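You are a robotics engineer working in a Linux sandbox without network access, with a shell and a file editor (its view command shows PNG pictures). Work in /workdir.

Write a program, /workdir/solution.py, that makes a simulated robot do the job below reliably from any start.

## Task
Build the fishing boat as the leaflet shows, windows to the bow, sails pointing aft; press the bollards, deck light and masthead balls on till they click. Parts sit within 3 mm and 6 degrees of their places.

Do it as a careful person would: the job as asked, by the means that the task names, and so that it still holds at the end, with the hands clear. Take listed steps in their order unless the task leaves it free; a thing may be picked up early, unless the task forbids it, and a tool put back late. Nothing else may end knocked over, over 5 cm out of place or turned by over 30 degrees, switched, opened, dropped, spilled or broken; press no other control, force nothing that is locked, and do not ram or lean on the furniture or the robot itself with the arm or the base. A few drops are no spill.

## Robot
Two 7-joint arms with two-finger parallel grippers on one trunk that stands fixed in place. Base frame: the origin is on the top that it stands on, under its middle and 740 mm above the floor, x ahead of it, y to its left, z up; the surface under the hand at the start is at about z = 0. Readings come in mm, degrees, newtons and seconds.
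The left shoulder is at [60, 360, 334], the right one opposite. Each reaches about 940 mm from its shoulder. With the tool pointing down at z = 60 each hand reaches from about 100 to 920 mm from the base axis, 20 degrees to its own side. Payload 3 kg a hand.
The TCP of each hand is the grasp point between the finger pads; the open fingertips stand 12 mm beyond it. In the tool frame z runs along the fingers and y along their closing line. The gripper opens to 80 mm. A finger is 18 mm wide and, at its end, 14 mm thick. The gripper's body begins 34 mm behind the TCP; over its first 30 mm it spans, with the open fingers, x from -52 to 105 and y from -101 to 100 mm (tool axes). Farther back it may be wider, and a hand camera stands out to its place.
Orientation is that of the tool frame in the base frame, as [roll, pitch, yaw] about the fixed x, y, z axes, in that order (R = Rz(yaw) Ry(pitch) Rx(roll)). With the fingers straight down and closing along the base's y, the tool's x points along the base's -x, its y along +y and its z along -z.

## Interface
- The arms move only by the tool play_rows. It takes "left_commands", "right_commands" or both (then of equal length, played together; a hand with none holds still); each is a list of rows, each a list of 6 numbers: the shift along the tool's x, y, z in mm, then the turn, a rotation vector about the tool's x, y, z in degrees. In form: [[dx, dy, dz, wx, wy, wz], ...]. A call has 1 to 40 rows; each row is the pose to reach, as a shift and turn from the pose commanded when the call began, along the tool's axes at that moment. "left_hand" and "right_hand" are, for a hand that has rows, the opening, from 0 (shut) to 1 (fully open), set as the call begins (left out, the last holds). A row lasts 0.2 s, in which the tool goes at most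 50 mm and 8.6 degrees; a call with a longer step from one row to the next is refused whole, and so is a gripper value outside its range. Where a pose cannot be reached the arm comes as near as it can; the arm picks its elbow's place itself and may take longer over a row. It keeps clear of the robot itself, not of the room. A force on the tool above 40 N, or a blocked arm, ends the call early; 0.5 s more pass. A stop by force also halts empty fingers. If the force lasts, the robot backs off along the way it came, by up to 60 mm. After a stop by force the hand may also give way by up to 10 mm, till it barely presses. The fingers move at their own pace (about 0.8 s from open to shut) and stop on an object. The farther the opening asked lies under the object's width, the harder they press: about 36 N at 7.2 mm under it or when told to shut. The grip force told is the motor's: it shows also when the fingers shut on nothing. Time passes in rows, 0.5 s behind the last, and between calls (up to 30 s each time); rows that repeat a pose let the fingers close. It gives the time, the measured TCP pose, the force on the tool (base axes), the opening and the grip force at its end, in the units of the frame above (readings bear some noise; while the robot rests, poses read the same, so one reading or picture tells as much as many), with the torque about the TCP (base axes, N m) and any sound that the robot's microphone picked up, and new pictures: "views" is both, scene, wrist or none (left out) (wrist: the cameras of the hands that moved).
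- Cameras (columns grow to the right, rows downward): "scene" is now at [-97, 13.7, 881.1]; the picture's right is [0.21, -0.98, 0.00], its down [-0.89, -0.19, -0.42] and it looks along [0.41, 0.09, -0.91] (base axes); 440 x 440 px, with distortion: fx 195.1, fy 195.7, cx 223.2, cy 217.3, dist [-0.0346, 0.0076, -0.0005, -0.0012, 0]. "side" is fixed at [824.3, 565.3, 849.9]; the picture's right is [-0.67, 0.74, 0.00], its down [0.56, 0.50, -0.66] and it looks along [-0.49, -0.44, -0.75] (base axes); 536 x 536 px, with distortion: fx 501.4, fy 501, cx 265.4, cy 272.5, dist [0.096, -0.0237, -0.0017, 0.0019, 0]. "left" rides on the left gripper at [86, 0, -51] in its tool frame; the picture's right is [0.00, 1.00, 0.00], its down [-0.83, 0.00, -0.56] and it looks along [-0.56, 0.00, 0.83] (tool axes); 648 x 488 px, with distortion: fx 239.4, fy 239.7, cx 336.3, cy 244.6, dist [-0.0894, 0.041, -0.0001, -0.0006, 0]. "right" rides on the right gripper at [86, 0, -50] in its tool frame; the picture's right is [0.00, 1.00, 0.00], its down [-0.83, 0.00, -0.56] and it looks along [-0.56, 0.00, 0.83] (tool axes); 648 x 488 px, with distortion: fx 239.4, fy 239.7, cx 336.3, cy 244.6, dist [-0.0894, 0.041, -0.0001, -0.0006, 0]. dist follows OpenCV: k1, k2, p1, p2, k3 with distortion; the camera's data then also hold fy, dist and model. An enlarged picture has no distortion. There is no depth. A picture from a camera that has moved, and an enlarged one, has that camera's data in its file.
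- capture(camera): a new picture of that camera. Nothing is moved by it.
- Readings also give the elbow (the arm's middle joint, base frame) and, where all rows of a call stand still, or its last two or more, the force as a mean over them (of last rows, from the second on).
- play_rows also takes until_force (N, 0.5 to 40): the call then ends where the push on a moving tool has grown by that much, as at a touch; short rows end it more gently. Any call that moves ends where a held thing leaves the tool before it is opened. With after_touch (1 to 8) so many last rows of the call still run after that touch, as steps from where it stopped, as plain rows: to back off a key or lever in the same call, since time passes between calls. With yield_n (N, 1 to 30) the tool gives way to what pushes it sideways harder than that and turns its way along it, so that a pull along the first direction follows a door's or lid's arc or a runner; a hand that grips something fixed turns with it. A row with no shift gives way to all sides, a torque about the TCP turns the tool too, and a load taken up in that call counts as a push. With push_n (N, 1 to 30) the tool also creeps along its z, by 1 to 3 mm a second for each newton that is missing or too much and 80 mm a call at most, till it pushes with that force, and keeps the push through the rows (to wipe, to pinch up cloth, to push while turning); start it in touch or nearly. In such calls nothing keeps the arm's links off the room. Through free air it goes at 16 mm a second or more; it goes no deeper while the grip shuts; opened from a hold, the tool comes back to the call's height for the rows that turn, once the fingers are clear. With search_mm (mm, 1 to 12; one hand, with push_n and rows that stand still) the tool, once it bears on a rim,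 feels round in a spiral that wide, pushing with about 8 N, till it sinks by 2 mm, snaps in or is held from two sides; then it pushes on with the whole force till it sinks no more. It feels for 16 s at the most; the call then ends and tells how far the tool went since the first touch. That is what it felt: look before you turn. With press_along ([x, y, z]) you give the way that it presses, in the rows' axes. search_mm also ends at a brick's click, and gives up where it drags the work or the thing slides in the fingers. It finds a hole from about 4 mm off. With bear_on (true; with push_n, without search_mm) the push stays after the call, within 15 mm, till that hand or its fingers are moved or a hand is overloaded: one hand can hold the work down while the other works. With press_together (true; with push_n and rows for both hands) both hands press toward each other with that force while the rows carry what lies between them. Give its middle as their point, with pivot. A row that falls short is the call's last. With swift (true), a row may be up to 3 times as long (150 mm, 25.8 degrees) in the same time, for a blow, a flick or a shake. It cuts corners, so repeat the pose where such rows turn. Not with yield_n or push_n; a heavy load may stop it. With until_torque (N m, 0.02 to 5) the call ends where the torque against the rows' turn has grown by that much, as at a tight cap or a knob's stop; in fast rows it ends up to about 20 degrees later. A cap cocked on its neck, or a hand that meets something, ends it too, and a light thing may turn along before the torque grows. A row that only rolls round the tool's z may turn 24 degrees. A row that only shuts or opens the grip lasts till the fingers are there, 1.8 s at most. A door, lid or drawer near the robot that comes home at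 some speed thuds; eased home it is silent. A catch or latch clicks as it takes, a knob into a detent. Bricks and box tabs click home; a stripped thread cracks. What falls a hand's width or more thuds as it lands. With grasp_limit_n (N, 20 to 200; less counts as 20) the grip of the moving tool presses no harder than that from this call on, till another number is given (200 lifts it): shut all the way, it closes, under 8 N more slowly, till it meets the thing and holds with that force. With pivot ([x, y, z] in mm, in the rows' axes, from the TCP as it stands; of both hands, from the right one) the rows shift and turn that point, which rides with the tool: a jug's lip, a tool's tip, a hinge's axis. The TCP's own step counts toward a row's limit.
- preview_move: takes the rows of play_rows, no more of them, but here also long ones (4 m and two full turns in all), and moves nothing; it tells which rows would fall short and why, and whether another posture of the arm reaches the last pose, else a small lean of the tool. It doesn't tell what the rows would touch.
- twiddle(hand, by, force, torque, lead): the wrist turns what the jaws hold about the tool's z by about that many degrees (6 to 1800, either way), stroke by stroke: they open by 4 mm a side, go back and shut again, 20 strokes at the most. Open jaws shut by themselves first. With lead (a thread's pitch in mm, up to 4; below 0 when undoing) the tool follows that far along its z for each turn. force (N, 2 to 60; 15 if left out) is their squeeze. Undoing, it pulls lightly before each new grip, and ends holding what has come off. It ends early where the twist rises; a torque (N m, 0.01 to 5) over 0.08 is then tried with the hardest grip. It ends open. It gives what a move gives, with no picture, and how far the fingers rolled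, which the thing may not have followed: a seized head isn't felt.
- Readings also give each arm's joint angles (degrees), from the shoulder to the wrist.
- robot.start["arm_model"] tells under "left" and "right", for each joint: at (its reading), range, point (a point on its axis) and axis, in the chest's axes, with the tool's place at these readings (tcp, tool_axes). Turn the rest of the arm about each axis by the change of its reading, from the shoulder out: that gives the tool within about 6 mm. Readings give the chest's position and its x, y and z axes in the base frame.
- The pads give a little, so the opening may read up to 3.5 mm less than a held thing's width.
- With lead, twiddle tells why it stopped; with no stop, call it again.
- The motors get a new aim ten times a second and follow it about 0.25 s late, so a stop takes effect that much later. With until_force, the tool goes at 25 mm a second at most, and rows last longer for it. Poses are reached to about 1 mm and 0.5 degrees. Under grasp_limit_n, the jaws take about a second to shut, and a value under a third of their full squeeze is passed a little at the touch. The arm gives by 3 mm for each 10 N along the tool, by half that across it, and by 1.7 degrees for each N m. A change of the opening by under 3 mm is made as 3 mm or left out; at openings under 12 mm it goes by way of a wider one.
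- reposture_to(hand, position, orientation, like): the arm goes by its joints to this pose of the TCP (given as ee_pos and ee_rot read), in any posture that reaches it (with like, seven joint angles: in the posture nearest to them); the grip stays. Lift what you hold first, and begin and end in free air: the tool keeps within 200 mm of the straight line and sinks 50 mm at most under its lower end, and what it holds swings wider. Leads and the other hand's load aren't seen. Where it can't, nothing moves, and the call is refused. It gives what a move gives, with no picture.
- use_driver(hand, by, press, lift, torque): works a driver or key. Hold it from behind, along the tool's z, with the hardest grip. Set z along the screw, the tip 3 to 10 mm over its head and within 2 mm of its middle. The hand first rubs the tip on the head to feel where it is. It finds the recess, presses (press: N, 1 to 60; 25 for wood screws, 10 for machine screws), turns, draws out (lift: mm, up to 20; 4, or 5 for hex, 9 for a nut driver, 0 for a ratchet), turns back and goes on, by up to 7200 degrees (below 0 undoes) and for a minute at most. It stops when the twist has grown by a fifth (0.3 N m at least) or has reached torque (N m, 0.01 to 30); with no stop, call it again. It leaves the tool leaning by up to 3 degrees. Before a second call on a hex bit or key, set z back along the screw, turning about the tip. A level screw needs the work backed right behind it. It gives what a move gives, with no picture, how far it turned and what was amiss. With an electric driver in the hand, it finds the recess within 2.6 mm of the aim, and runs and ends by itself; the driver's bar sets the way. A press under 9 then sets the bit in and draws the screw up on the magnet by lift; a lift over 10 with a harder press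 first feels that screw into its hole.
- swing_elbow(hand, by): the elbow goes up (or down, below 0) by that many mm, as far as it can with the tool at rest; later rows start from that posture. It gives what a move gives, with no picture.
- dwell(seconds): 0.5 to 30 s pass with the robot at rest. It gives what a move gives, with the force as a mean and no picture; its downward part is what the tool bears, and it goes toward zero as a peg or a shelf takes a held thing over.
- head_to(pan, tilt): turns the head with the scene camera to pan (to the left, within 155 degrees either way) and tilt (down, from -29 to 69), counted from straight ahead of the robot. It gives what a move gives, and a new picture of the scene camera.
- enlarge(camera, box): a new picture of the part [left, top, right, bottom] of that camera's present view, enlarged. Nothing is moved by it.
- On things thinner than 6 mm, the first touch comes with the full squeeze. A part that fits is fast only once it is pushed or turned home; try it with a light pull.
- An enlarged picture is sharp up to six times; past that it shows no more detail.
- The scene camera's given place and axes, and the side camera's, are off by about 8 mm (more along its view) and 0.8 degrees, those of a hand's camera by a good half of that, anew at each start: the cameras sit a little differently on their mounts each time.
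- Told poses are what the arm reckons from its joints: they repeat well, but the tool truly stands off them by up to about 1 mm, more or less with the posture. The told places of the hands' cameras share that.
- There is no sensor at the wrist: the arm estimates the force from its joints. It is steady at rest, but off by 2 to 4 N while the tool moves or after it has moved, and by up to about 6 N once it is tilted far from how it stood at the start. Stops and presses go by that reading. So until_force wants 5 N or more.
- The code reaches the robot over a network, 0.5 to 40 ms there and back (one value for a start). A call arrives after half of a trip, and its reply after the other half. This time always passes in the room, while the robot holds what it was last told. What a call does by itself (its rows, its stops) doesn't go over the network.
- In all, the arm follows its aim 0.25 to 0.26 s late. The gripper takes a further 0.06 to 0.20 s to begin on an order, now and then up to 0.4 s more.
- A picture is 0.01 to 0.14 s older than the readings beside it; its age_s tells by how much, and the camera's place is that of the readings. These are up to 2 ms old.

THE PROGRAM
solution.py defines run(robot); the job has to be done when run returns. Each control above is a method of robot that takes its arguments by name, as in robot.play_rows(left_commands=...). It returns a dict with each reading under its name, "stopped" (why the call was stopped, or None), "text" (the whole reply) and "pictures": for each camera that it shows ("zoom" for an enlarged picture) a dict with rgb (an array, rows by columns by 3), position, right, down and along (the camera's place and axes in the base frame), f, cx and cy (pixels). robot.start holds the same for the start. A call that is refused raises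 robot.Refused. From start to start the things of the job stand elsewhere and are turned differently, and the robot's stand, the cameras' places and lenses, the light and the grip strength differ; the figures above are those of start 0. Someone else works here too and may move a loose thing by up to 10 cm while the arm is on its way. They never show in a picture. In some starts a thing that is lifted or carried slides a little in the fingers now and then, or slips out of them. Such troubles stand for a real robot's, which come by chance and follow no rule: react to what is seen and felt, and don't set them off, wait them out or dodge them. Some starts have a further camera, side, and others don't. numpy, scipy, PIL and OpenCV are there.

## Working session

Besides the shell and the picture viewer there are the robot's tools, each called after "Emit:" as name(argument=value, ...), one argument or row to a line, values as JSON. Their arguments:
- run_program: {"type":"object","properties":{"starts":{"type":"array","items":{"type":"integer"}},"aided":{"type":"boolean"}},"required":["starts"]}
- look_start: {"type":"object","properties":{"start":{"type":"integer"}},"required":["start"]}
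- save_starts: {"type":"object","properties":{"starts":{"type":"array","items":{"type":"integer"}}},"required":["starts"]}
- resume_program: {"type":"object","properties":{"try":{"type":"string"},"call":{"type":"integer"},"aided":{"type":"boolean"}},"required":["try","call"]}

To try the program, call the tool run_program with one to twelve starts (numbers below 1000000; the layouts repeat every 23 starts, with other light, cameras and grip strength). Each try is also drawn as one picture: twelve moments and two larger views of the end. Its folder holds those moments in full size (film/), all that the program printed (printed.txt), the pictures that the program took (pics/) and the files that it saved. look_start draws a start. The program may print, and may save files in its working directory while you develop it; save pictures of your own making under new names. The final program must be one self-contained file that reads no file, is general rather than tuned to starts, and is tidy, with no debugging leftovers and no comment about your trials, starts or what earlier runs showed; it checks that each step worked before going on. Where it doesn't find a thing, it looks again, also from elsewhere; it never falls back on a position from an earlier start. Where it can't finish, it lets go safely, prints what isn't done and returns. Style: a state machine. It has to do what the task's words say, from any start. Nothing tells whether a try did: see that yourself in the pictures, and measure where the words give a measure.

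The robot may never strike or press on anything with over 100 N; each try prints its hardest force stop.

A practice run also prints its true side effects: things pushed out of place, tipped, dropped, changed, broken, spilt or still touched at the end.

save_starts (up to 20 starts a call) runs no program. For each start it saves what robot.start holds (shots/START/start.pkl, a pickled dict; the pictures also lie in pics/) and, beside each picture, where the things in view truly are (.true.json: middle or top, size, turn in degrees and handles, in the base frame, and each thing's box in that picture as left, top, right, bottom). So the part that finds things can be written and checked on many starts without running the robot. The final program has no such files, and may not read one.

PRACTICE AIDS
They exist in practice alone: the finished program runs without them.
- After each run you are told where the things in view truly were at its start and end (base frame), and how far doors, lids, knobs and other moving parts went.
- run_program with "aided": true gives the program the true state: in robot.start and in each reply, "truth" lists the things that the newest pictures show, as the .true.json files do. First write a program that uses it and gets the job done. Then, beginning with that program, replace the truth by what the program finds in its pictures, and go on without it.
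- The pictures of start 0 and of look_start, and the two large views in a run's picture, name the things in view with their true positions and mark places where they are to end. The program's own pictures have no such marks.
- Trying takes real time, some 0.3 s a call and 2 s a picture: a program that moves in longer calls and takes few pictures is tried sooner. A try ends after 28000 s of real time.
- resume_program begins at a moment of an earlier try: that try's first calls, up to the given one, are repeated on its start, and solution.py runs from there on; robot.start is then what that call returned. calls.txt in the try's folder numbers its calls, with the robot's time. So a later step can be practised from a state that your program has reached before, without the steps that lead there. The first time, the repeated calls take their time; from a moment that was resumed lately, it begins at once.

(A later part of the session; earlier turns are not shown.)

```bash
cd /workdir && bash dev/seg.sh 48_230 274 353 | grep -v "rows1 \[ *-1.4" | cut -c1-135 | head -70; python3 dev/tt.py 48_230 270 360 "deck light"
```

```text
[274] l rows1 [0. 0 0. 0 0. 0.] left_hand=0 -> [412.6, -94.6, 12.8] F [-0.4, -1.9, 0.6] w 15.2 28.2
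[275] l rows7 [ 0.1 0.4 -75.9 0 0. 0 ] -> [412.6, -93.7, 89.3] F [0.2, -2.0, -0.1] w 15.2 27.7
[275] == carry deck light t=395 m315
[280] measure_grip: [0, 0, 0, 0, 0, 0] share 0.21 0.24 part (283.33 84.50 177.35 | yaw 179.9 lean 0.3)
[280] == sight deck light t=402 m315
[282] measure_seat: (284.20 83.92 127.83 | yaw -89.9 lean 0) hull (284.24 40.96 -0.18 | yaw -89.9 lean 0)
[282] == aim deck light t=402 m315
[283] l rows5 [-37.1 -0.7 -0.8 0 0 0.3] uf=14 -> [290.9, 83.2, 153.7] F [-1.6, -2.1, -0.4] w 15.2 28.3
[284] measure_grip: [0, 0, -1.3, 0, 0, 0] share 0.13 0.55 part (283.82 82.90 138.96 | yaw 179.8 lean 0.2)
[285] l rows1 [ 1.6 0.9 -0.4 0 0 -0.2] uf=14 -> [291.0, 84.0, 155.1] F [-2.3, -2.4, -1.0] w 15.2 27.9
[286] measure_grip: [0, 0, 0.1, 0, 0, 0] share 0.68 0.24 part (283.51 84.30 140.80 | yaw 179.9 lean 0.4)
[287] l rows1 [-0.3 -0.3 -0.7 0 -0.1 0.3] uf=14 -> [292.3, 84.4, 155.1] F [-2.7, -2.2, -1.2] w 15.2 27.9
[288] measure_grip: [0, 0, 0, 0, 0, 0] share 0.62 0.31 part (285.16 84.18 140.38 | yaw 179.9 lean 0.2)
[288] == press deck light t=407 m315
[289] l rows8 [-10.9 0 0. 0 0. 0 ] uf=7 -> [292.4, 84.1, 149.0] F [-1.6, -1.4, -0.3] w 15.2 28.1 stopped in row 7 (left hand): the forc
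[292] l rows1 [ 2.1 0 0 0. 0 0. ] -> [292.5, 84.1, 148.8] F [-1.7, -1.0, 3.4] w 15.2 27.9
[293] measure_grip: [0, 0, 0, 0, 0, 0] share 0.58 0.21 part (285.57 84.19 134.42 | yaw 179.9 lean 0.2)
[301] l rows1 [ 1.4 0 0 0. 0 0. ] -> [294.5, 84.1, 140.6] F [-0.2, -4.5, 3.2] w 15.2 27.9
[302] measure_grip: [0, 0, -0.5, 0, 0, 0] share 0.50 0.70 part (287.39 83.77 125.54 | yaw 180 lean 0.3)
[302] == let_go deck light t=417 m315
[303] l rows1 [0. 0 0. 0 0. 0.] left_hand=0.29 -> [294.5, 84.0, 140.6] F [-1.2, -1.4, -0.3] w 23.2 0.1
[304] l rows5 [50.2 -0.3 0 0. 0 0. ] -> [293.8, 85.0, 190.3] F [-1.1, -1.4, 0.2] w 23.2 0.1
[304] == check deck light t=420 m315
[305] measure_fitted: 1 cover 0.44 share 0.18 off [-0.01, 0.02, -0.01] [0, 0, 0]
[305] == push_home deck light t=420 m315
[310] r rows1 [0. 0 0. 0 0. 0.] right_hand=0 -> [284.3, 84.1, 237.6] F [1.2, 0, 0.9] w 0 21.3
[312] r rows15 [ 0 0.1 72.9 0 0. 0 ] uf=8 -> [284.7, 83.8, 164.8] F [1.4, -0.5, 2.9] w 0 21.4
[313] r rows1 [0 0 1.4 0 0. 0 ] -> [284.9, 83.9, 164.6] F [1.9, 0, 4.4] w 0 21.1
[314] r rows1 [ 0.1 -0.1 1.4 0 0. 0 ] -> [284.8, 84.0, 164.4] F [3.0, 0, 6.4] w 0 21.2
[315] r rows1 [ 0.2 -0.1 1.4 0 0. 0 ] -> [285.4, 84.4, 162.8] F [2.3, 0.5, 6.2] w 0 21.1
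[316] r rows1 [ 0.1 -0.2 1.4 0 0. 0 ] -> [285.2, 84.5, 162.5] F [3.1, 0.1, 8.5] w 0 20.9
[317] r rows1 [ 0.2 -0.1 1.4 0 0. 0 ] -> [285.7, 84.9, 162.2] F [2.2, 0.6, 10.4] w 0 21.3
[318] r rows1 [ 0.1 -0.2 1.4 0 0. 0 ] -> [286.0, 85.3, 162.0] F [1.8, -0.1, 12.3] w 0 21.6
[319] r rows1 [ 0.1 -0.1 1.4 0 0. 0 ] -> [286.6, 85.4, 161.4] F [1.6, -1.0, 15.7] w 0 21.7
[320] r rows1 [0. 0.1 1.4 0 0. 0 ] -> [286.7, 85.5, 161.3] F [2.8, -1.6, 18.0] w 0 21.7
[321] r rows1 [0.2 0.2 1.4 0 0. 0 ] -> [286.8, 85.6, 161.2] F [2.4, -2.3, 20.3] w 0 21.5
[322] r rows1 [0.1 0.3 1.4 0 0. 0 ] -> [287.1, 85.9, 161.0] F [1.5, -0.9, 21.8] w 0 21.2
[323] r rows1 [0 0.1 1.4 0 0. 0 ] -> [287.1, 86.0, 160.9] F [1.2, -1.7, 24.0] w 0 21.3
[324] r rows1 [0 0.2 1.4 0 0. 0 ] -> [287.6, 86.4, 160.8] F [0.2, -2.9, 28.4] w 0 21.2
[325] r rows1 [-0.2 0.4 1.4 0 0. 0 ] -> [287.6, 86.4, 160.7] F [1.4, -0.9, 30] w 0 20.7
[326] r rows1 [0 0.1 1.4 0 0. 0 ] -> [287.8, 86.4, 160.7] F [1.0, -1.4, 32.1] w 0 21.6
[327] r rows1 [ 0.2 -0.2 -12.4 0 0. 0 ] -> [286.7, 84.6, 161.5] F [4.9, 1.1, 10.4] w 0 20.6
[328] r rows7 [ 0.5 -0.4 -76.4 0 0. 0 ] -> [286.3, 83.0, 234.6] F [-1.3, -0.8, -1.7] w 0 21.3
[328] == check deck light t=446 m315
[328] == push_home deck light t=446 m315
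[330] r rows1 [0. 0 0. 0 0. 0.] right_hand=0 -> [284.9, 83.6, 238.3] F [-0.5, -0.9, -0.4] w 0 21.6
[332] r rows15 [-0.4 -0.1 72.5 0 0. 0 ] uf=8 -> [284.0, 83.6, 166.9] F [0.4, -0.5, 3.4] w 0 20.8
[333] r rows1 [0 0 1.4 0 0. 0 ] -> [284.1, 83.4, 164.8] F [-0.1, -0.9, 3.4] w 0 21.7
[334] r rows1 [-0.1 0.1 1.4 0 0. 0 ] -> [283.8, 83.5, 164.0] F [0.3, 0.1, 3.6] w 0 20.8
[335] r rows1 [0 -0.1 1.4 0 0. 0 ] -> [284.0, 83.7, 163.2] F [-0.9, -0.4, 4.8] w 0 21.6
[336] r rows1 [-0.2 0 1.4 0 0. 0 ] -> [284.3, 84.0, 162.8] F [-0.8, -0.3, 7.1] w 0 21.3
[337] r rows1 [-0.2 0 1.4 0 0. 0 ] -> [284.3, 84.2, 162.7] F [0.3, -0.9, 9.3] w 0 21.4
[338] r rows1 [0 0.1 1.4 0 0. 0 ] -> [284.4, 84.5, 162.1] F [0.8, -1.6, 11.2] w 0 21.2
[339] r rows1 [0.1 0.2 1.4 0 0. 0 ] -> [284.6, 84.5, 161.9] F [0.2, -0.9, 13.2] w 0 21.3
[340] r rows1 [0 0.1 1.4 0 0. 0 ] -> [285.0, 84.7, 161.8] F [-0.2, -1.0, 15.0] w 0 21.1
[341] r rows1 [-0.1 0.1 1.4 0 0. 0 ] -> [285.3, 85.0, 161.5] F [0.7, -2.4, 19.1] w 0 21.7
[342] r rows1 [0. 0.3 1.4 0 0. 0 ] -> [285.5, 85.3, 161.2] F [0.1, -1.1, 20.9] w 0 20.7
[343] r rows1 [-0.1 0.1 1.4 0 0. 0 ] -> [285.6, 85.3, 161.1] F [1.7, -1.2, 22.9] w 0 21.0
[344] r rows1 [0.2 0.1 1.4 0 0. 0 ] -> [285.8, 85.3, 160.9] F [1.4, -1.9, 25.1] w 0 21.3
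[345] r rows1 [0.1 0.2 1.4 0 0. 0 ] -> [286.0, 85.4, 160.8] F [0.7, -2.7, 27.5] w 0 21.8
[346] r rows1 [0. 0.3 1.4 0 0. 0 ] -> [286.3, 85.2, 160.9] F [-0.3, -1.4, 31.5] w 0 21.3
[347] r rows1 [-0.1 0.2 1.4 0 0. 0 ] -> [286.5, 85.2, 160.8] F [-0.8, -2.3, 33.7] w 0 21.4
[348] r rows1 [ 0.2 -0.1 -11.9 0 0. 0 ] -> [285.2, 83.4, 161.5] F [2.9, 1.4, 9.7] w 0 21.1
[349] r rows7 [ 0.5 -0.4 -77.5 0 0. 0 ] -> [284.2, 82.1, 235.0] F [0.1, -0.6, -1.2] w 0 21.1
[349] == check deck light t=465 m315
[349] == plan deck light t=465 m315
[349] transfer: right cost 1.6 (pick 1.4 place 0.2) w16/28 grip [ 0 0. 15.] tilt 0 slant 0/0 q [ 59. 1. 4. 136. 0 43. 18.] -> [ 59. 4. 
[349] == approach deck light t=465 m315
[351] r rows1 [0. 0 0. 0 0. 0.] right_hand=0.35 -> [285.1, 83.7, 218.8] F [0.9, -0.1, 1.7] w 28.1 0
[353] find_again: None
48_230 270 deck lig [410, -94, 8] y17 t90 | 275 deck lig [410, -94, 85] y-44 t90 | 276 deck lig [359, 21, 145] y-13 t79 | 277 deck lig [292, 69, 314] y0 t17 | 278 deck lig [285, 84, 369] y0 t0 | 279 deck lig [286, 85, 188] y0 t0 | 283 deck lig [286, 83, 151] y0 t1 | 289 deck lig [288, 84, 147] y0 t1 | 296 deck lig [289, 84, 146] y1 t8 | 297 deck lig [290, 84, 145] y2 t16 | 300 deck lig [292, 84, 143] y38 t39 | 315 deck lig [293, 84, 141] y41 t48 | 319 deck lig [294, 85, 140] y43 t54
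```

```bash
cd /workdir && cat > dev/u17.py <<'EOF'
# held part: overlay before and after measure_grip
exec(open('/workdir/dev/ev.py').read())
ims=[]
for spec in A:
    run,call=spec.split(':'); call=int(call)
    b,h,v=stage(at(run,call)); W=b.world; part=h.load; v.screens=W.screens([part,*W.clutter])
    before=v.tool@inverse(h.grip); b.scout.close_view=lambda *a:v; h.stand(v.tool); b.scout.measure_grip(h); after=v.tool@inverse(h.grip)
    ims+=[crop(v,part.shape,[p],330,f'{spec} {np.round((inverse(v.tool)@p)[:3,3],1)}',.9) for p in (before,after)]
sheet(ims,4)
EOF
python3 dev/u17.py 48_230:280 48_230:284 48_230:288 48_230:293 48_230:476 48_230:480; bash dev/seg.sh 48_230 456 516 'measure_grip|triang|hand=0 ' | cut -c1-130
```

```text
[468] triangulate: 2 (368.82 -274.22 7.61 | yaw -49.0 lean 90) [-12.73, -0.14, 42.19]
[470] triangulate: 3 (368.75 -274.17 7.47 | yaw -48.1 lean 90) [-13.35, -0.17, 5.64]
[476] measure_grip: [0, -0.1, 0.5, 0, 0, 0] share 0.64 0.82 part (284.24 83.54 177.31 | yaw -179.7 lean 0.2)
[480] measure_grip: [0, 0, 0, 0, 0, 0] share 0.81 0.81 part (284.50 84.48 140.95 | yaw 179.9 lean 0.2)
[486] measure_grip: [0, 0, 0.1, 0, 0, 0] share 0.62 0.62 part (284.89 84.71 133.56 | yaw 179.9 lean 0.1)
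[496] measure_grip: [-0.5, 0, 5.5, 0, 0, 0] share 0.16 0.56 part (284.47 84.51 132.77 | yaw 179.9 lean 0.2)
```

View /workdir/v/a.png

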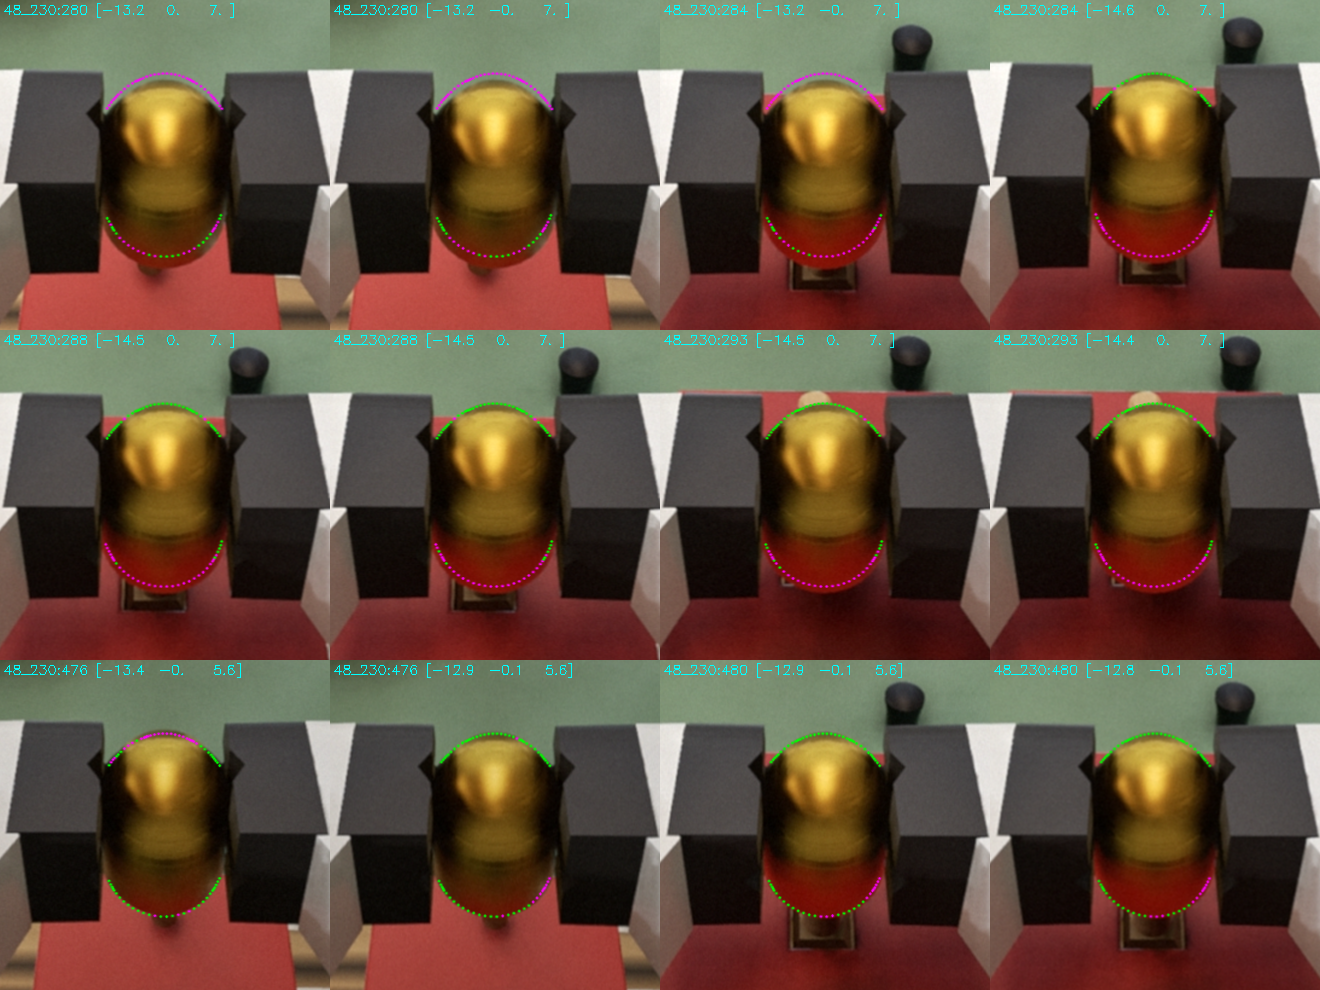

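```bash
cd /workdir && cat > dev/u18.py <<'EOF'
# does the hand's shift during the closing call change the grip?
exec(open('/workdir/dev/ev.py').read())
X=[]
for run in runs(*A):
    try: C=calls_of(run)
    except Exception: continue
    mv=[c for c in C if c[1] in('play_rows','reposture_to') and isinstance(c[3],dict)]
    for a,g,l in zip(mv,mv[1:],mv[2:]):
        for h in('left','right'):
            if g[1]=='play_rows' and g[2].get(h+'_hand')==0 and g[3][h+'_grip_width']>5 and a[3].get('truth') and l[3].get('truth'):
                p0,p1,p2=(np.array(c[3][h+'_ee_pos']) for c in(a,g,l))
                t0=min(a[3]['truth'],key=lambda t:np.linalg.norm(t['centre']-p0)); t2=[t for t in l[3]['truth'] if t['name']==t0['name']]
                if len(t2)==1 and np.linalg.norm(t0['centre']-p0)<16 and t2[0]['centre'][2]-t0['centre'][2]>40 and p0[2]<60:
                    X.append([*(p1-p0),*((p2-t2[0]['centre'])-(p0-t0['centre'])),a[3][h+'_grip_width']-g[3][h+'_grip_width']])
    calls_of.cache_clear()
X=np.array(X); X=X[np.abs(X[:,5])<3]
_print(len(X),'sd of shift',X[:,:3].std(0).round(2),'mean',X[:,:3].mean(0).round(2))
for k in range(3): _print('xyz'[k],'slope',np.polyfit(X[:,k],X[:,3+k],1).round(2),'sd before',X[:,3+k].std().round(2),'after',(X[:,3+k]-X[:,k]).std().round(2))
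EOF
python3 dev/u18.py 35 36 37 38 43 46 48
```

```text
739 sd of shift [0.2 0.2 0.2] mean [-0.  0.  0.]
x slope [ 0.7 -0.1] sd before 0.97 after 0.96
y slope [ 0.1 -0. ] sd before 1.15 after 1.16
z slope [1.1 0.1] sd before 0.5 after 0.45
```

```bash
cd /workdir && python3 - <<'EOF'
import sys; sys.path.insert(0,'dev'); from ed import *
sub('h_hand.py','''        astray = six_of(inverse(pose @ hold["stance"]) @ self.pose)
        self.play(STANDSTILL, 0)
        if not -4.5 < self.opening - hold["width"] < 3:
            return False
''','''        self.play(STANDSTILL, 0)
        if not -4.5 < self.opening - hold["width"] < 3:
            return False
        astray = six_of(inverse(pose @ hold["stance"]) @ self.pose)
''')
EOF
cat src/f_world.py
```

```text
# ---------------------------------------------------------------- what stands in the arms' way

TRAVEL_ROOM = 20.0                                      # kept free round a travelling arm
BODY_FOOT = 28.0                                        # the robot keeps its berth from itself above this height
LEVERS = np.array([11, 11, 8, 9, 4, 4, 1.8])            # about how many mm a degree of each joint moves the hand


@dataclass(eq=False)
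class Thing:
    """Something in the scene. `local` is its pose on its parent, or None while its place is unknown."""

    kind: Kind
    local: np.ndarray = None
    parent: "Thing" = None
    evidence: float = 0.0       # how many edge points bore out its pose

    @property
    def shape(self):
        return self.kind.shape

    @property
    def pose(self):
        if self.parent is None or self.local is None:
            return self.local
        return None if self.parent.pose is None else self.parent.pose @ self.local

    def put(self, pose, parent=None):
        self.local, self.parent = pose if parent is None else inverse(parent.pose) @ pose, parent


def fixture(solids, pose=np.eye(4)):
    return Thing(Kind(Shape(plain=solids, grain=5)), pose)


def separation(a, a_radii, b, b_radii):
    """The least gaps (n) between two sets of spheres whose centres are (n, i, 3) and (n or 1, j, 3)."""
    squares = np.sum(a ** 2, -1)[:, :, None] + np.sum(b ** 2, -1)[:, None] - 2 * a @ b.transpose(0, 2, 1)
    return (np.sqrt(np.maximum(squares, 0)) - a_radii[:, None] - b_radii).min((1, 2))


class World:
    """The robot, the room and the things on the table, as far as they are known."""

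    def __init__(self, start):
        self.arms = [Arm(name, start) for name in ("right", "left")]
        self.postures, self.openings = {}, {}
        self.trails = {arm: [] for arm in self.arms}     # postures that each arm has lately passed through
        self.refused = {arm: [] for arm in self.arms}    # postures that have proved to be of no use
        head = np.asarray(start["pictures"]["scene"]["position"], float)
        post = np.linspace(circle(22, 100, count=12), circle(40, head[2], head[0], head[1], count=12), 4)
        base = [lathe([(74, 0), (70, 70), (58, 140)]), block(165, 194, 0, 20, -72), block(150, 150, 0, 85, -55)]
        self.fixtures = [*(fixture(base, frame(arm.shoulder * [1, 1, 0])) for arm in self.arms),
                         fixture([lathe([(53, 0), (53, 36), (36, 86)]), block(168, 58, 85, 103, -11), post[:3]])]
        # What the robot takes for its own body, as upright rods with round ends: x, y, radius, bottom, top.
        rods = np.array([(0, 0, 72.5, 0, 120), (-50, 0, 74, 78, 78), (0, 0, 66, 138, 138), (0, 0, 55, 138, 205)])
        self.body = [(0, 0, 8, 0, 600), *(rod + [*arm.shoulder[:2], 0, 0, 0] for arm in self.arms for rod in rods)]
        self.head = fixture([post[2:], block(160, 160, head[2] - 80, head[2] + 80, head[0], head[1])])
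        self.hull, self.rack, self.leaflet = Thing(HULL), Thing(RACK), Thing(LEAFLET)
        self.parts = {step: Thing(step.kind, frame(step.racked), self.rack) if step.racked else Thing(step.kind)
                      for step in STEPS}
        self.clutter = []
        self.table = np.array([[-100.0, -600.0], [750.0, 600.0]])    # its near right and far left corners
        self.unknown = 230.0                                         # things not yet seen may stand this high

    @property
    def complete(self):
        """Whether the place of every part is known."""
        return all(part.pose is not None for part in self.parts.values())

    def things(self, skip=()):
        every = [self.head, *self.fixtures, *self.clutter, self.hull, self.rack, self.leaflet, *self.parts.values()]
        return [thing for thing in every if thing not in skip and thing.pose is not None]

    def riders(self, thing):
        """The thing and all that it carries."""
        return [thing, *(rider for part in self.parts.values() if part.parent is thing for rider in self.riders(part))]

    def laden(self, thing):
        """A thing together with the low parts that have been fitted to it: those things, and their joint shape."""
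        steps = tuple(step for step, part in self.parts.items() if part.parent is thing and not step.racked)
        return [thing, *(self.parts[step] for step in steps)], boat_shape(steps) if steps else thing.shape

    def seat(self, step):
        """Where a step's part is to sit: on the hull, or on the part that carries it."""
        if step.on is None or self.parts[step.on].parent is not self.hull:
            return self.hull.pose @ frame(step.seat)
        return self.parts[step.on].pose @ frame(np.subtract(step.seat, step.on.seat))

    def floors(self):
        """The things on which a part may come to lie, with the heights of their tops."""
        boxes = [(part, step.seat[2] + step.kind.grippable[1]) for step, part in self.parts.items()
                 if part.parent is self.hull and len(step.kind.widths) == 2]
        return [(self.hull, DECK), (self.rack, RACK_TOP), *boxes]

    def other(self, arm):
        return self.arms[1 - self.arms.index(arm)]

    def on_table(self, points, inset=0.0):
        return np.all((points[..., :2] > self.table[0] + inset) & (points[..., :2] < self.table[1] - inset), -1)

    def screens(self, skip=()):
        """The things as (shape, pose)."""
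        return [(thing.shape, thing.pose) for thing in self.things([self.head, *skip])]

    @contextlib.contextmanager
    def supposing(self, places):
        """For a while, has the parts stand elsewhere: places is {part: (pose, parent)}."""
        before = {part: (part.local, part.parent) for part in places}
        for part, place in places.items():
            part.put(*place)
        try:
            yield
        finally:
            for part in places:
                part.local, part.parent = before[part]

    def beads(self, arm, with_hand=True):
        """An arm as it stands, as a screen."""
        spheres = arm.spheres[(arm.spheres["jaw"] == 0) & (with_hand | (arm.spheres["link"] < TOOL - 1))]
        return Beads(arm.centres(self.postures[arm], spheres)[0], spheres["radius"]), np.eye(4)

    def clearance(self, points, reach, skip=()):
        """The distance from each point to the nearest thing, up to the reach."""
        found = np.array(np.broadcast_to(reach, len(points)), float)
        around = (points - found[:, None]).T.copy(), (points + found[:, None]).T.copy()
        lowest, highest = around[0].min(1, initial=np.inf), around[1].max(1, initial=-np.inf)
        for thing in self.things(skip):
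            pose, shape = thing.pose, thing.shape
            middle, half = carry(pose, shape.middle), np.abs(pose[:3, :3]) @ (shape.high - shape.middle)
            if np.all((lowest < middle + half) & (highest > middle - half)):
                near = np.all((around[0] < (middle + half)[:, None]) & (around[1] > (middle - half)[:, None]), 0)
                found[near] = np.minimum(found[near], shape.distance(carry(inverse(pose), points[near])))
        return found

    def room(self, centres, spheres, skip=(), enough=TRAVEL_ROOM):
        """The least gap that each set of spheres has to spare, up to `enough`; below 0 it is too near to something."""
        need = spheres["radius"] + spheres["room"]
        x, y, z = np.moveaxis(centres, -1, 0)
        reach = np.tile(need + enough, len(centres))
        free = self.clearance(centres.reshape(-1, 3), reach, skip).reshape(z.shape)
        room = np.min([free, z - self.unknown, self.table[1, 0] - x, self.table[1, 1] - y], 0) - need
        for rod_x, rod_y, radius, bottom, top in self.body:
            apart = np.sqrt((x - rod_x) ** 2 + (y - rod_y) ** 2 + (z - np.clip(z, bottom, top)) ** 2) - radius
            room = np.minimum(room, np.maximum(apart - spheres["berth"], BODY_FOOT - z) - spheres["radius"])
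        return room.min(1, initial=enough)

    def arm_room(self, arm, q, spheres, skip=(), idle=None):
        """The room that the spheres have in each posture, the other arm as it stands or in the posture `idle`."""
        link, radii, shy = spheres["link"], spheres["radius"], spheres["radius"] + spheres["berth"]
        centres = arm.centres(q, spheres)
        other = self.other(arm)
        beside = other.centres(self.postures[other] if idle is None else idle, other.bulk)
        big = (radii > 6) | (spheres["room"] == 0)
        room = np.minimum(self.room(centres[:, link > 1], spheres[link > 1], skip),
                          separation(centres[:, big], shy[big], beside, other.bulk["radius"] + 6))
        upper, fore, hand = link < 3, link == 4, big & (link == TOOL)
        wrist = big & (link > 3) & ((link > 4) | (spheres["at"][:, 2] > -100))
        folds = np.min([(self.table[1, 1] - centres[:, link < 2, 1] - (radii + spheres["room"])[link < 2]).min(1),
                        separation(centres[:, wrist], shy[wrist], centres[:, upper], radii[upper] + 4),
                        separation(centres[:, hand], radii[hand], centres[:, fore], radii[fore] - 4)], 0)
        return np.where(folds < 0, np.minimum(folds, room), room)

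    def forget_refusals(self):
        self.refused = {arm: [] for arm in self.arms}

    def untried(self, arm, q, apart):
        """Which postures lie that many degrees from all that have proved to be of no use."""
        return np.all(np.abs(q[:, None] - np.reshape(self.refused[arm], (-1, 7))).max(2) > apart, 1)


class Router:
    """Finds an arm's way to a posture, straight in the joints from stop to stop.

    It grows a tree of postures from either end till the two meet, and makes do with less room as it goes on.
    """

    STRIDE = 22.0       # mm between the postures that are checked

    def __init__(self, world, arm, goal, spheres, skip=()):
        self.world, self.arm, self.spheres, self.skip = world, arm, spheres, skip
        self.ends = np.array([world.postures[arm], goal])
        self.tools = np.array([arm.tool(q) for q in self.ends])
        self.end_room = world.arm_room(arm, self.ends, spheres, skip)
        self.trees = [[[q]] for q in self.ends]     # for each end, the ways that lead away from it
        self.patience = 1.0                         # falls to 0, where the arm barely gets through
        self.random = np.random.default_rng(0)

    def passable(self, q):
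        """Which postures have the room that the arm should have gained since it left either end."""
        away = np.linalg.norm(self.arm.links(q)[1][:, TOOL, None] - self.tools[:, :3, 3], axis=2)
        slope, most = 0.01 + 0.14 * self.patience, 3 + (TRAVEL_ROOM - 4.5) * self.patience
        needed = np.minimum((self.end_room - 1.5 + slope * away).min(1), most)
        return ((self.world.arm_room(self.arm, q, self.spheres, self.skip) >= needed) & (self.arm.slack(q) > 0)
                & (self.world.untried(self.arm, q, 8) | (away[:, 0] < 20)))

    def clear(self, a, b):
        line = np.linspace(a, b, 3 + int(np.abs(a - b) @ LEVERS / self.STRIDE))
        return self.passable(line[2::5]).all() and self.passable(line).all()

    def lifted(self, end):
        """Postures with the hand straight above where it is at that end."""
        found = [self.ends[end]]
        for height in np.arange(30, 250, 30):
            found.append(self.arm.follow(found[-1], shifted(self.tools[end], height * UP)[None])[0])
        return [q for q in found[2::2] if self.arm.slack(q) > 2]

    def grow(self, end, aims, strides=12):
        """Extends a tree from its nearest postures towards the aims, each as far as the way is free."""
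        tree = self.trees[end]
        tips = np.array([way[-1] for way in tree])
        nearest = (np.abs(aims[:, None] - tips) @ LEVERS).argmin(1)
        lengths = np.maximum(np.abs(aims - tips[nearest]) @ LEVERS / self.STRIDE, 1)
        ways, reached = np.arange(len(aims)), tips[nearest]
        for stride in range(1, strides + 1):
            ways = ways[lengths[ways] > stride - 1]
            if len(ways):
                q = aims[ways] + (tips[nearest] - aims)[ways] * np.maximum(1 - stride / lengths[ways, None], 0)
                free = self.passable(q)
                ways = ways[free]
                reached[ways] = q[free]
        tree += [[*tree[k], q] for k, q in zip(nearest, reached) if np.any(q != tips[k])]

    def aims(self, end, count):
        """Random postures: near a tree, near the other tree, and with the hand high in front."""
        own, other = (np.array([tree[k][-1] for k in self.random.integers(len(tree), size=count)])
                      for tree in (self.trees[end], self.trees[1 - end]))
        aims = np.where(self.random.random(own.shape) < self.random.random((count, 1)), other, own)
        aims[::3, :4] = 0, -10, 0, 90
        aims += self.random.normal(0, 30, aims.shape) * (self.random.random(aims.shape) < 0.5)
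        return np.clip(aims, self.arm.low + 4, self.arm.high - 4)

    def shortened(self, stops):
        route, at = [], 0
        while at < len(stops) - 1:
            at = next((k for k in range(len(stops) - 1, at + 1, -1) if self.clear(stops[at], stops[k])), at + 1)
            route.append(stops[at])
        return route

    def find(self):
        """The stops after the present posture, or None."""
        failed = set()
        for attempt in range(45):
            self.patience = min(max(1.3 - attempt / 12, 0), 1)
            for end in (0, 1) if attempt else ():
                trail = self.world.trails[self.arm] * (1 - end)
                first = np.reshape(self.lifted(end) + trail, (-1, 7))
                self.grow(end, *((first, 40) if attempt == 1 else (self.aims(end, 30),)))
            a, b = (np.array([way[-1] for way in tree]) for tree in self.trees)
            apart = np.abs(a[:, None] - b) @ LEVERS
            for i, j in failed:
                apart[i, j] = np.inf
            for _ in range(min(apart.size - len(failed), 10)):
                i, j = np.unravel_index(apart.argmin(), apart.shape)
                if self.clear(a[i], b[j]):
                    return self.shortened(self.trees[0][i] + self.trees[1][j][::-1])
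                failed.add((i, j))
                apart[i, j] = np.inf
                apart[i] *= 1.3
                apart[:, j] *= 1.3
        return None
```

```bash
cd /workdir && sed -n 1,266p src/g_plan.py
```

```text
# ---------------------------------------------------------------- choosing hand, grip and postures

APPROACH = 75.0         # a hand comes straight down on a part from this high, and goes up again
HOVER = 25.0            # a held part waits this high over its peg
HAND_ROOM = 8.0         # what a hand likes to have round it among things
LEEWAY = 2.5            # how much of its margin it gives up where there is no other way
PICK_PLAY, RELEASE_PLAY = 12.0, 7.0     # how much wider than the part the fingers open
PAD_MIDDLE = frame([0, 0, 4])
TILTS = (0, 15, -15, 28, -28, 40, -40, 50, -50, 62, -62, 75, 90)
MOST_PICKS = 4000       # how many picks are tried for a step before it is taken that there is no way
DETOUR = 15.0           # the cost of having to take a part a second time
HULL_SLIDE, HULL_TURN = 40.0, 20.0      # how far the hull is moved and turned where it shuts a part in
RIM_OPENING = 68.0      # the fingers' opening round the rim of its hold
# A way to take a part: the tool's pose in the base frame, in the part's axes, and there once the fingers have shut.
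PICK = np.dtype([("cost", float), ("tool", float, (4, 4)), ("stance", float, (4, 4)), ("grip", float, (4, 4)),
                 ("width", float), ("opening", float), ("lean", float), ("dip", float), ("sound", bool)])


@dataclass
class Reach:
    """A tool pose that an arm can take, with the posture from which it comes straight down to it."""

    arm: Arm
    cost: float
    index: int
    pose: np.ndarray
    posture: np.ndarray


@dataclass
class Targets:
    """Poses in which a part may be let go, with their costs and the heights of the ways down to them."""

    poses: np.ndarray
    costs: np.ndarray
    heights: np.ndarray
    rests: np.ndarray = None    # for those on the table: the poses that the part settles into

    @property
    def aside(self):
        return self.rests is not None

    def raised(self, by):
        return Targets(raised(self.poses, by), self.costs, self.heights, self.rests)


@dataclass
class Transfer:
    """How to take a part from where it is to a target."""

    part: Thing
    targets: Targets
    cost: float
    hold: np.void           # a PICK
    pick: Reach
    place: Reach
    idle: np.ndarray        # the other arm's posture meanwhile


def likenesses(kind):
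    """The turns that leave a part looking the same."""
    return np.array([frame(yaw=yaw) for yaw in np.arange(0, 360, kind.period or 15)])


def aligned(kind, pose, like):
    """The pose, turned about its own z as near to `like` as leaves the part looking the same."""
    turn = inverse(pose) @ like
    yaw = math.degrees(math.atan2(turn[1, 0] - turn[0, 1], turn[0, 0] + turn[1, 1]))
    return pose @ frame(yaw=kind.period * round(yaw / kind.period) if kind.period else yaw)


def tippings(shape, rest):
    """Poses on an edge of its foot, from which a part falls back into that rest."""
    corners, poses = carry(rest, shape.corners), []
    for way in circle(1, 0, count=4):
        edge = (corners[corners[:, 2] < 1] @ way).max()
        lean = min(0.7 * math.degrees(math.atan2(edge, carry(rest, shape.middle)[2])), 40)
        pose = frame(edge * way, rotation=spin(lean * np.cross(UP, way))) @ frame(-edge * way) @ rest
        poses.append(shifted(pose, -carry(pose, shape.corners)[:, 2].min() * UP))
    return poses


def slant(poses):
    """How far from straight down the fingers point."""
    return np.degrees(np.arccos(np.clip(-poses[..., 2, 2], -1, 1)))


def hand_bottoms(poses, openings):
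    """How low the hand reaches at the tool poses, its margin included."""
    centres = hand_centres(poses, np.broadcast_to(openings, len(poses)))
    return np.min(centres[..., 2] - HAND["radius"] - HAND["room"], 1)


def letting_go(poses, widths, aside):
    """Tool poses for letting go of a part, raised where the hand would meet the table; and what each costs."""
    drops = np.maximum(0.5 - hand_bottoms(poses, widths + RELEASE_PLAY), 0)
    useless = (slant(poses) > 95) | (np.abs(poses[:, 2, 1]) > 0.3) | (drops > 12 * aside)
    return raised(poses, drops), np.where(useless, np.inf, drops ** 2 / 6)


def awkwardness(arm, q):
    tight = np.maximum(25 - np.minimum(q - arm.low, arm.high - q), 0)
    return (np.sum(tight ** 2, -1) / 200 + np.maximum(60 - q[..., 3], 0) / 6
            + np.abs(q[..., 2]) / 45 + np.abs(q[..., 4]) / 70 + 3 * (np.abs(q[..., 4]) > 90))


def pad_overlaps(grips, reach, heights):
    """Along how many mm of a side's height the pads bear within `reach` of its middle; the grips are in its axes."""
    overlaps = []
    for inwards in (-3, 0, 3) if reach else (0,):
        along = np.clip(grips[:, 0, 3:] + inwards, -reach, reach)
        points = np.stack(np.broadcast_arrays(along, 0, np.arange(*heights, 0.5)), -1) - grips[:, None, :3, 3]
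        x, _, z = np.moveaxis(points @ grips[:, :3, :3], -1, 0)
        overlaps.append(0.5 * np.sum((np.abs(x) < 8) & (z > -4.5) & (z < 10.5), 1))
    return np.max(overlaps, 0)


def level_sides(part):
    """The sides across which the fingers can close about level: (the part's like pose, side, the tool's yaw)."""
    found, sides = {}, [*part.kind.sides, *(side for side in part.kind.flatwise if (part.pose @ side.axes)[2, 0] > 0.9)]
    for steepest, turn, side, flip in itertools.product((0.15, 0.35), likenesses(part.kind), sides, (0, 180)):
        x, y, z = (part.pose @ turn @ side.axes)[:3, 1]
        yaw = math.degrees(math.atan2(-x, y)) + flip
        if abs(z) < steepest:
            found.setdefault(round(yaw / 5) % 72, (part.pose @ turn, side, yaw))
    return list(found.values())


def picks(kind, like, side, yaw, options, rough=False):
    """The picks by one side of a part, raised where the hand would meet what the part rests on.

    options: rows of (tilt, height, offset, lean, roll, skew, shift). With a lean, the hand comes down aslant; with the
    last three, the fingers push the part into line as they shut. A rough pick may pinch a round part off its middle.
    """
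    axes, width, length, heights, swing = side.axes, side.width, side.length, side.heights, abs(side.swing)
    tilt, height, offset, lean, roll, skew, shift = options.T
    none = np.zeros(len(options))
    _, across, rise = (frame(yaw=-yaw) @ like @ axes)[:3, 1]
    slope = math.degrees(math.atan(rise / across)) * (abs(rise) > (0.06 if length > 3 else 0.15))
    aims = nudges(np.c_[carry(like @ axes, np.c_[offset, none, height]), none, none, none + yaw])
    aims = aims @ frame(rotation=spin([slope, 0, 0]))
    tilted = frame(rotation=FINGERS_DOWN) @ nudges(np.outer(tilt, np.eye(6)[4])) @ inverse(PAD_MIDDLE)
    askew = nudges(np.outer(skew, np.eye(6)[5])) @ nudges(np.c_[none, shift, none, roll, none, none])
    opening = (width + PICK_PLAY + 2 * np.abs(shift) + np.hypot(roll, skew) * (0.15 + width / 200) + 0.6 * swing
               + 0.5 * abs(slope))
    found = np.zeros(len(options), PICK)
    found["width"], found["opening"] = width, np.minimum(opening, 80)
    floor = carry(like, kind.shape.corners)[:, 2].min()
    aims = raised(aims, np.maximum(floor + 1 - hand_bottoms(aims @ askew @ tilted, found["opening"]), 0))
    found["tool"] = aims @ askew @ tilted
    found["stance"] = inverse(like) @ found["tool"]
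    found["grip"] = inverse(like @ frame(yaw=side.swing)) @ aims @ tilted
    higher_pad = raised(aims, (width / 2 + np.abs(shift)) * np.abs(np.radians(roll))) @ tilted
    overlap, pinch = (pad_overlaps(inverse(like @ axes) @ higher_pad, max(length / 2 - 2, reach), heights)
                      for reach in (0, 0.15 * width * (rough and not length)))
    flaw = np.maximum(side.bite - np.maximum(overlap, pinch), 0) + np.maximum(opening - 84, 0)
    cocked = (side.dip > 0) * (np.abs(tilt) + np.hypot(roll, skew))     # a cloth would turn flush with the fingertip
    found["sound"], found["lean"], found["dip"] = (flaw == 0) & (rough | (cocked == 0)), lean, side.dip
    unusual = 0.3 * (axes[1, 1] < 1) if length else 5 * np.sqrt(1 - axes[1, 1])
    spinning = 0 if length else np.maximum(np.abs(skew) - 15, 0)        # a round part may spin out of line instead
    found["cost"] = (np.abs(tilt) / 7 + np.abs(height - np.clip(side.holds[0], *heights)) / 7 + unusual
                     + np.abs(offset) / (3 + length / 6) + np.maximum(9 - overlap, 0) / 1.5 + 10 * flaw + cocked / 3
                     + np.hypot(roll, skew) / 6 + np.abs(shift) / 6 + spinning / 2 + lean + (swing + abs(slope)) / 4)
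    return found


def crowding(room, enough=HAND_ROOM):
    """What a lack of room costs."""
    return 0.4 * (enough - room) + 4 * np.maximum(-room, 0)


class Planner:
    """Finds reaches and transfers that keep clear of the world."""

    def __init__(self, world):
        self.world = world
        self.picks_left = np.inf    # how many more may be tried for the question in hand

    def rests(self, arm):
        """Postures with the hand drawn up out of the way, the best first."""
        q = np.array([(turn, lean, 0, 105, 0, 75 - lean, -45) for turn in (0, -40, 25, -80, 50)
                      for lean in (-45, -25, -5)], float)
        bulk = arm.bulk[arm.bulk["link"] > 1]
        return q[self.world.room(arm.centres(q, bulk), bulk) > TRAVEL_ROOM - 1]

    def idles(self, arm):
        """A few such postures for the other arm."""
        return self.rests(self.world.other(arm))[::3]

    def parking(self, arm, idle):
        """What it costs to bring the other arm into the posture `idle`."""
        return np.abs(idle - self.world.postures[self.world.other(arm)]).max() / 100

    def hand_room(self, poses, heights, openings, skip=(), enough=HAND_ROOM, lean=0.0):
        """The least room that a hand has as it comes down to each tool pose; it may end right over something."""
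        heights, openings, lean = (np.broadcast_to(value, len(poses)) for value in (heights, openings, lean))
        room = np.full(len(poses), enough)
        for share in fractions(heights, 13) ** 1.4:
            alive = np.flatnonzero(room > -LEEWAY)
            centres = hand_centres(raised(poses[alive], share * heights[alive], lean[alive]), openings[alive])
            found = self.world.room(centres, HAND, skip, enough)
            counts = (found < 0) | (share * heights[alive] > 10) | (heights[alive] == 0)
            room[alive] = np.where(counts, np.minimum(room[alive], found), room[alive])
        return room

    def hand_costs(self, poses, heights, openings, skip=(), enough=HAND_ROOM):
        """For each tool pose, what the hand's lack of room costs; infinite if it can't come down to it."""
        room = self.hand_room(poses, heights, openings, skip, enough)
        return np.where(room >= 0, crowding(room, enough), np.inf)

    def reach(self, arm, poses, costs, heights, skip=(), idle=None, near=None, limit=np.inf, lean=0.0):
        """The cheapest of the tool poses to which the arm can come straight down from those heights."""
        heights, lean = (np.broadcast_to(value, len(poses)) for value in (heights, lean))
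        usable = np.flatnonzero(costs < limit)
        index, q = arm.postures(poses[usable])
        index = usable[index]
        near = self.world.postures[arm] if near is None else near
        cost = costs[index] + awkwardness(arm, q) + np.abs(q - near).max(1) / 120
        order = np.flatnonzero((cost < limit) & (arm.slack(q) > 5))
        order = order[np.argsort(cost[order])]
        order = np.r_[order[:24], order[24::1 + len(order) // 600]]
        for some in np.split(order, range(24, len(order), 150)) if len(order) else ():
            at, room = q[some], self.world.arm_room(arm, q[some], arm.bulk, skip, idle)
            for share in fractions(heights, 30)[1:]:
                some, at, room = some[room > -LEEWAY], at[room > -LEEWAY], room[room > -LEEWAY]
                if len(some):
                    ahead = arm.follow(at, raised(poses, share * heights, lean)[index[some]])
                    smooth = (np.abs(ahead - at).max(1) < 16) & (arm.slack(ahead) > 4)
                    at = np.where(smooth[:, None], ahead, at)
                    room = np.minimum(room, np.where(smooth, self.world.arm_room(arm, at, arm.bulk, skip, idle), -99))
            total = np.where((room > -LEEWAY) & self.world.untried(arm, at, 20),
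                             cost[some] + 0.4 * crowding(room, TRAVEL_ROOM), np.inf)
            if np.isfinite(total).any():
                best = total.argmin()
                return Reach(arm, total[best], index[some[best]], poses[index[some[best]]], at[best])
        return None

    def viewpoint(self, arm, point, distance, slants=(10, 25, 40), skip=(), side=None, idle=None):
        """A reach from which the hand's camera has the point in free view; `side` is the way to look from."""
        sight = CAMERA_MOUNT[:3, 3] + distance * CAMERA_MOUNT[:3, :3] @ unit([0, -0.1, 1])
        options = grid(np.array(slants, float), np.arange(0.0, 360, 20))
        poses = np.array([tool_pose(point, yaw, 28 - aslant) @ frame(-sight) for aslant, yaw in options])
        eyes = (poses @ CAMERA_MOUNT)[:, :3, 3]
        costs = np.abs(options[:, 0] - slants[0]) / 15 + 2.5 * self.hand_costs(poses, 0, 80, enough=TRAVEL_ROOM)
        if side is not None:
            costs += 4 * (1 - unit((eyes - point)[:, :2]) @ unit(side))
        screens = self.world.screens(skip)
        costs += [10 * screened(eye, np.array([point], float), screens, 6)[0] for eye in eyes]
        return self.reach(arm, poses, costs, 0, idle=idle)

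    def prod(self, arm, part, idle):
        """A reach that puts the shut fingertips on top of a part."""
        top = carry(part.pose, part.shape.high * UP) + 3 * UP
        options = grid([0.0, 10.0, -10.0], np.arange(0.0, 360, 15))
        poses = np.array([tool_pose(top, yaw, tilt) @ frame([0, 0, -FINGERTIP]) for tilt, yaw in options])
        costs = np.abs(options[:, 0]) / 4 + self.hand_costs(poses, APPROACH, 0, [part])
        return self.reach(arm, poses, costs, APPROACH, [part], idle)

    def rim_grip(self, arm, idle):
        """A reach that puts the fingers round the rim of the hull's hold."""
        options = grid(span(24, 8), [0.0, 180.0])
        poses = self.world.hull.pose @ [tool_pose([HOLD + x, 0, DECK + FINGERTIP + 2], yaw) for x, yaw in options]
        costs = np.abs(options[:, 0] + 16) / 16 + self.hand_costs(poses, APPROACH, RIM_OPENING)
        return self.reach(arm, poses, costs, APPROACH, idle=idle)
```

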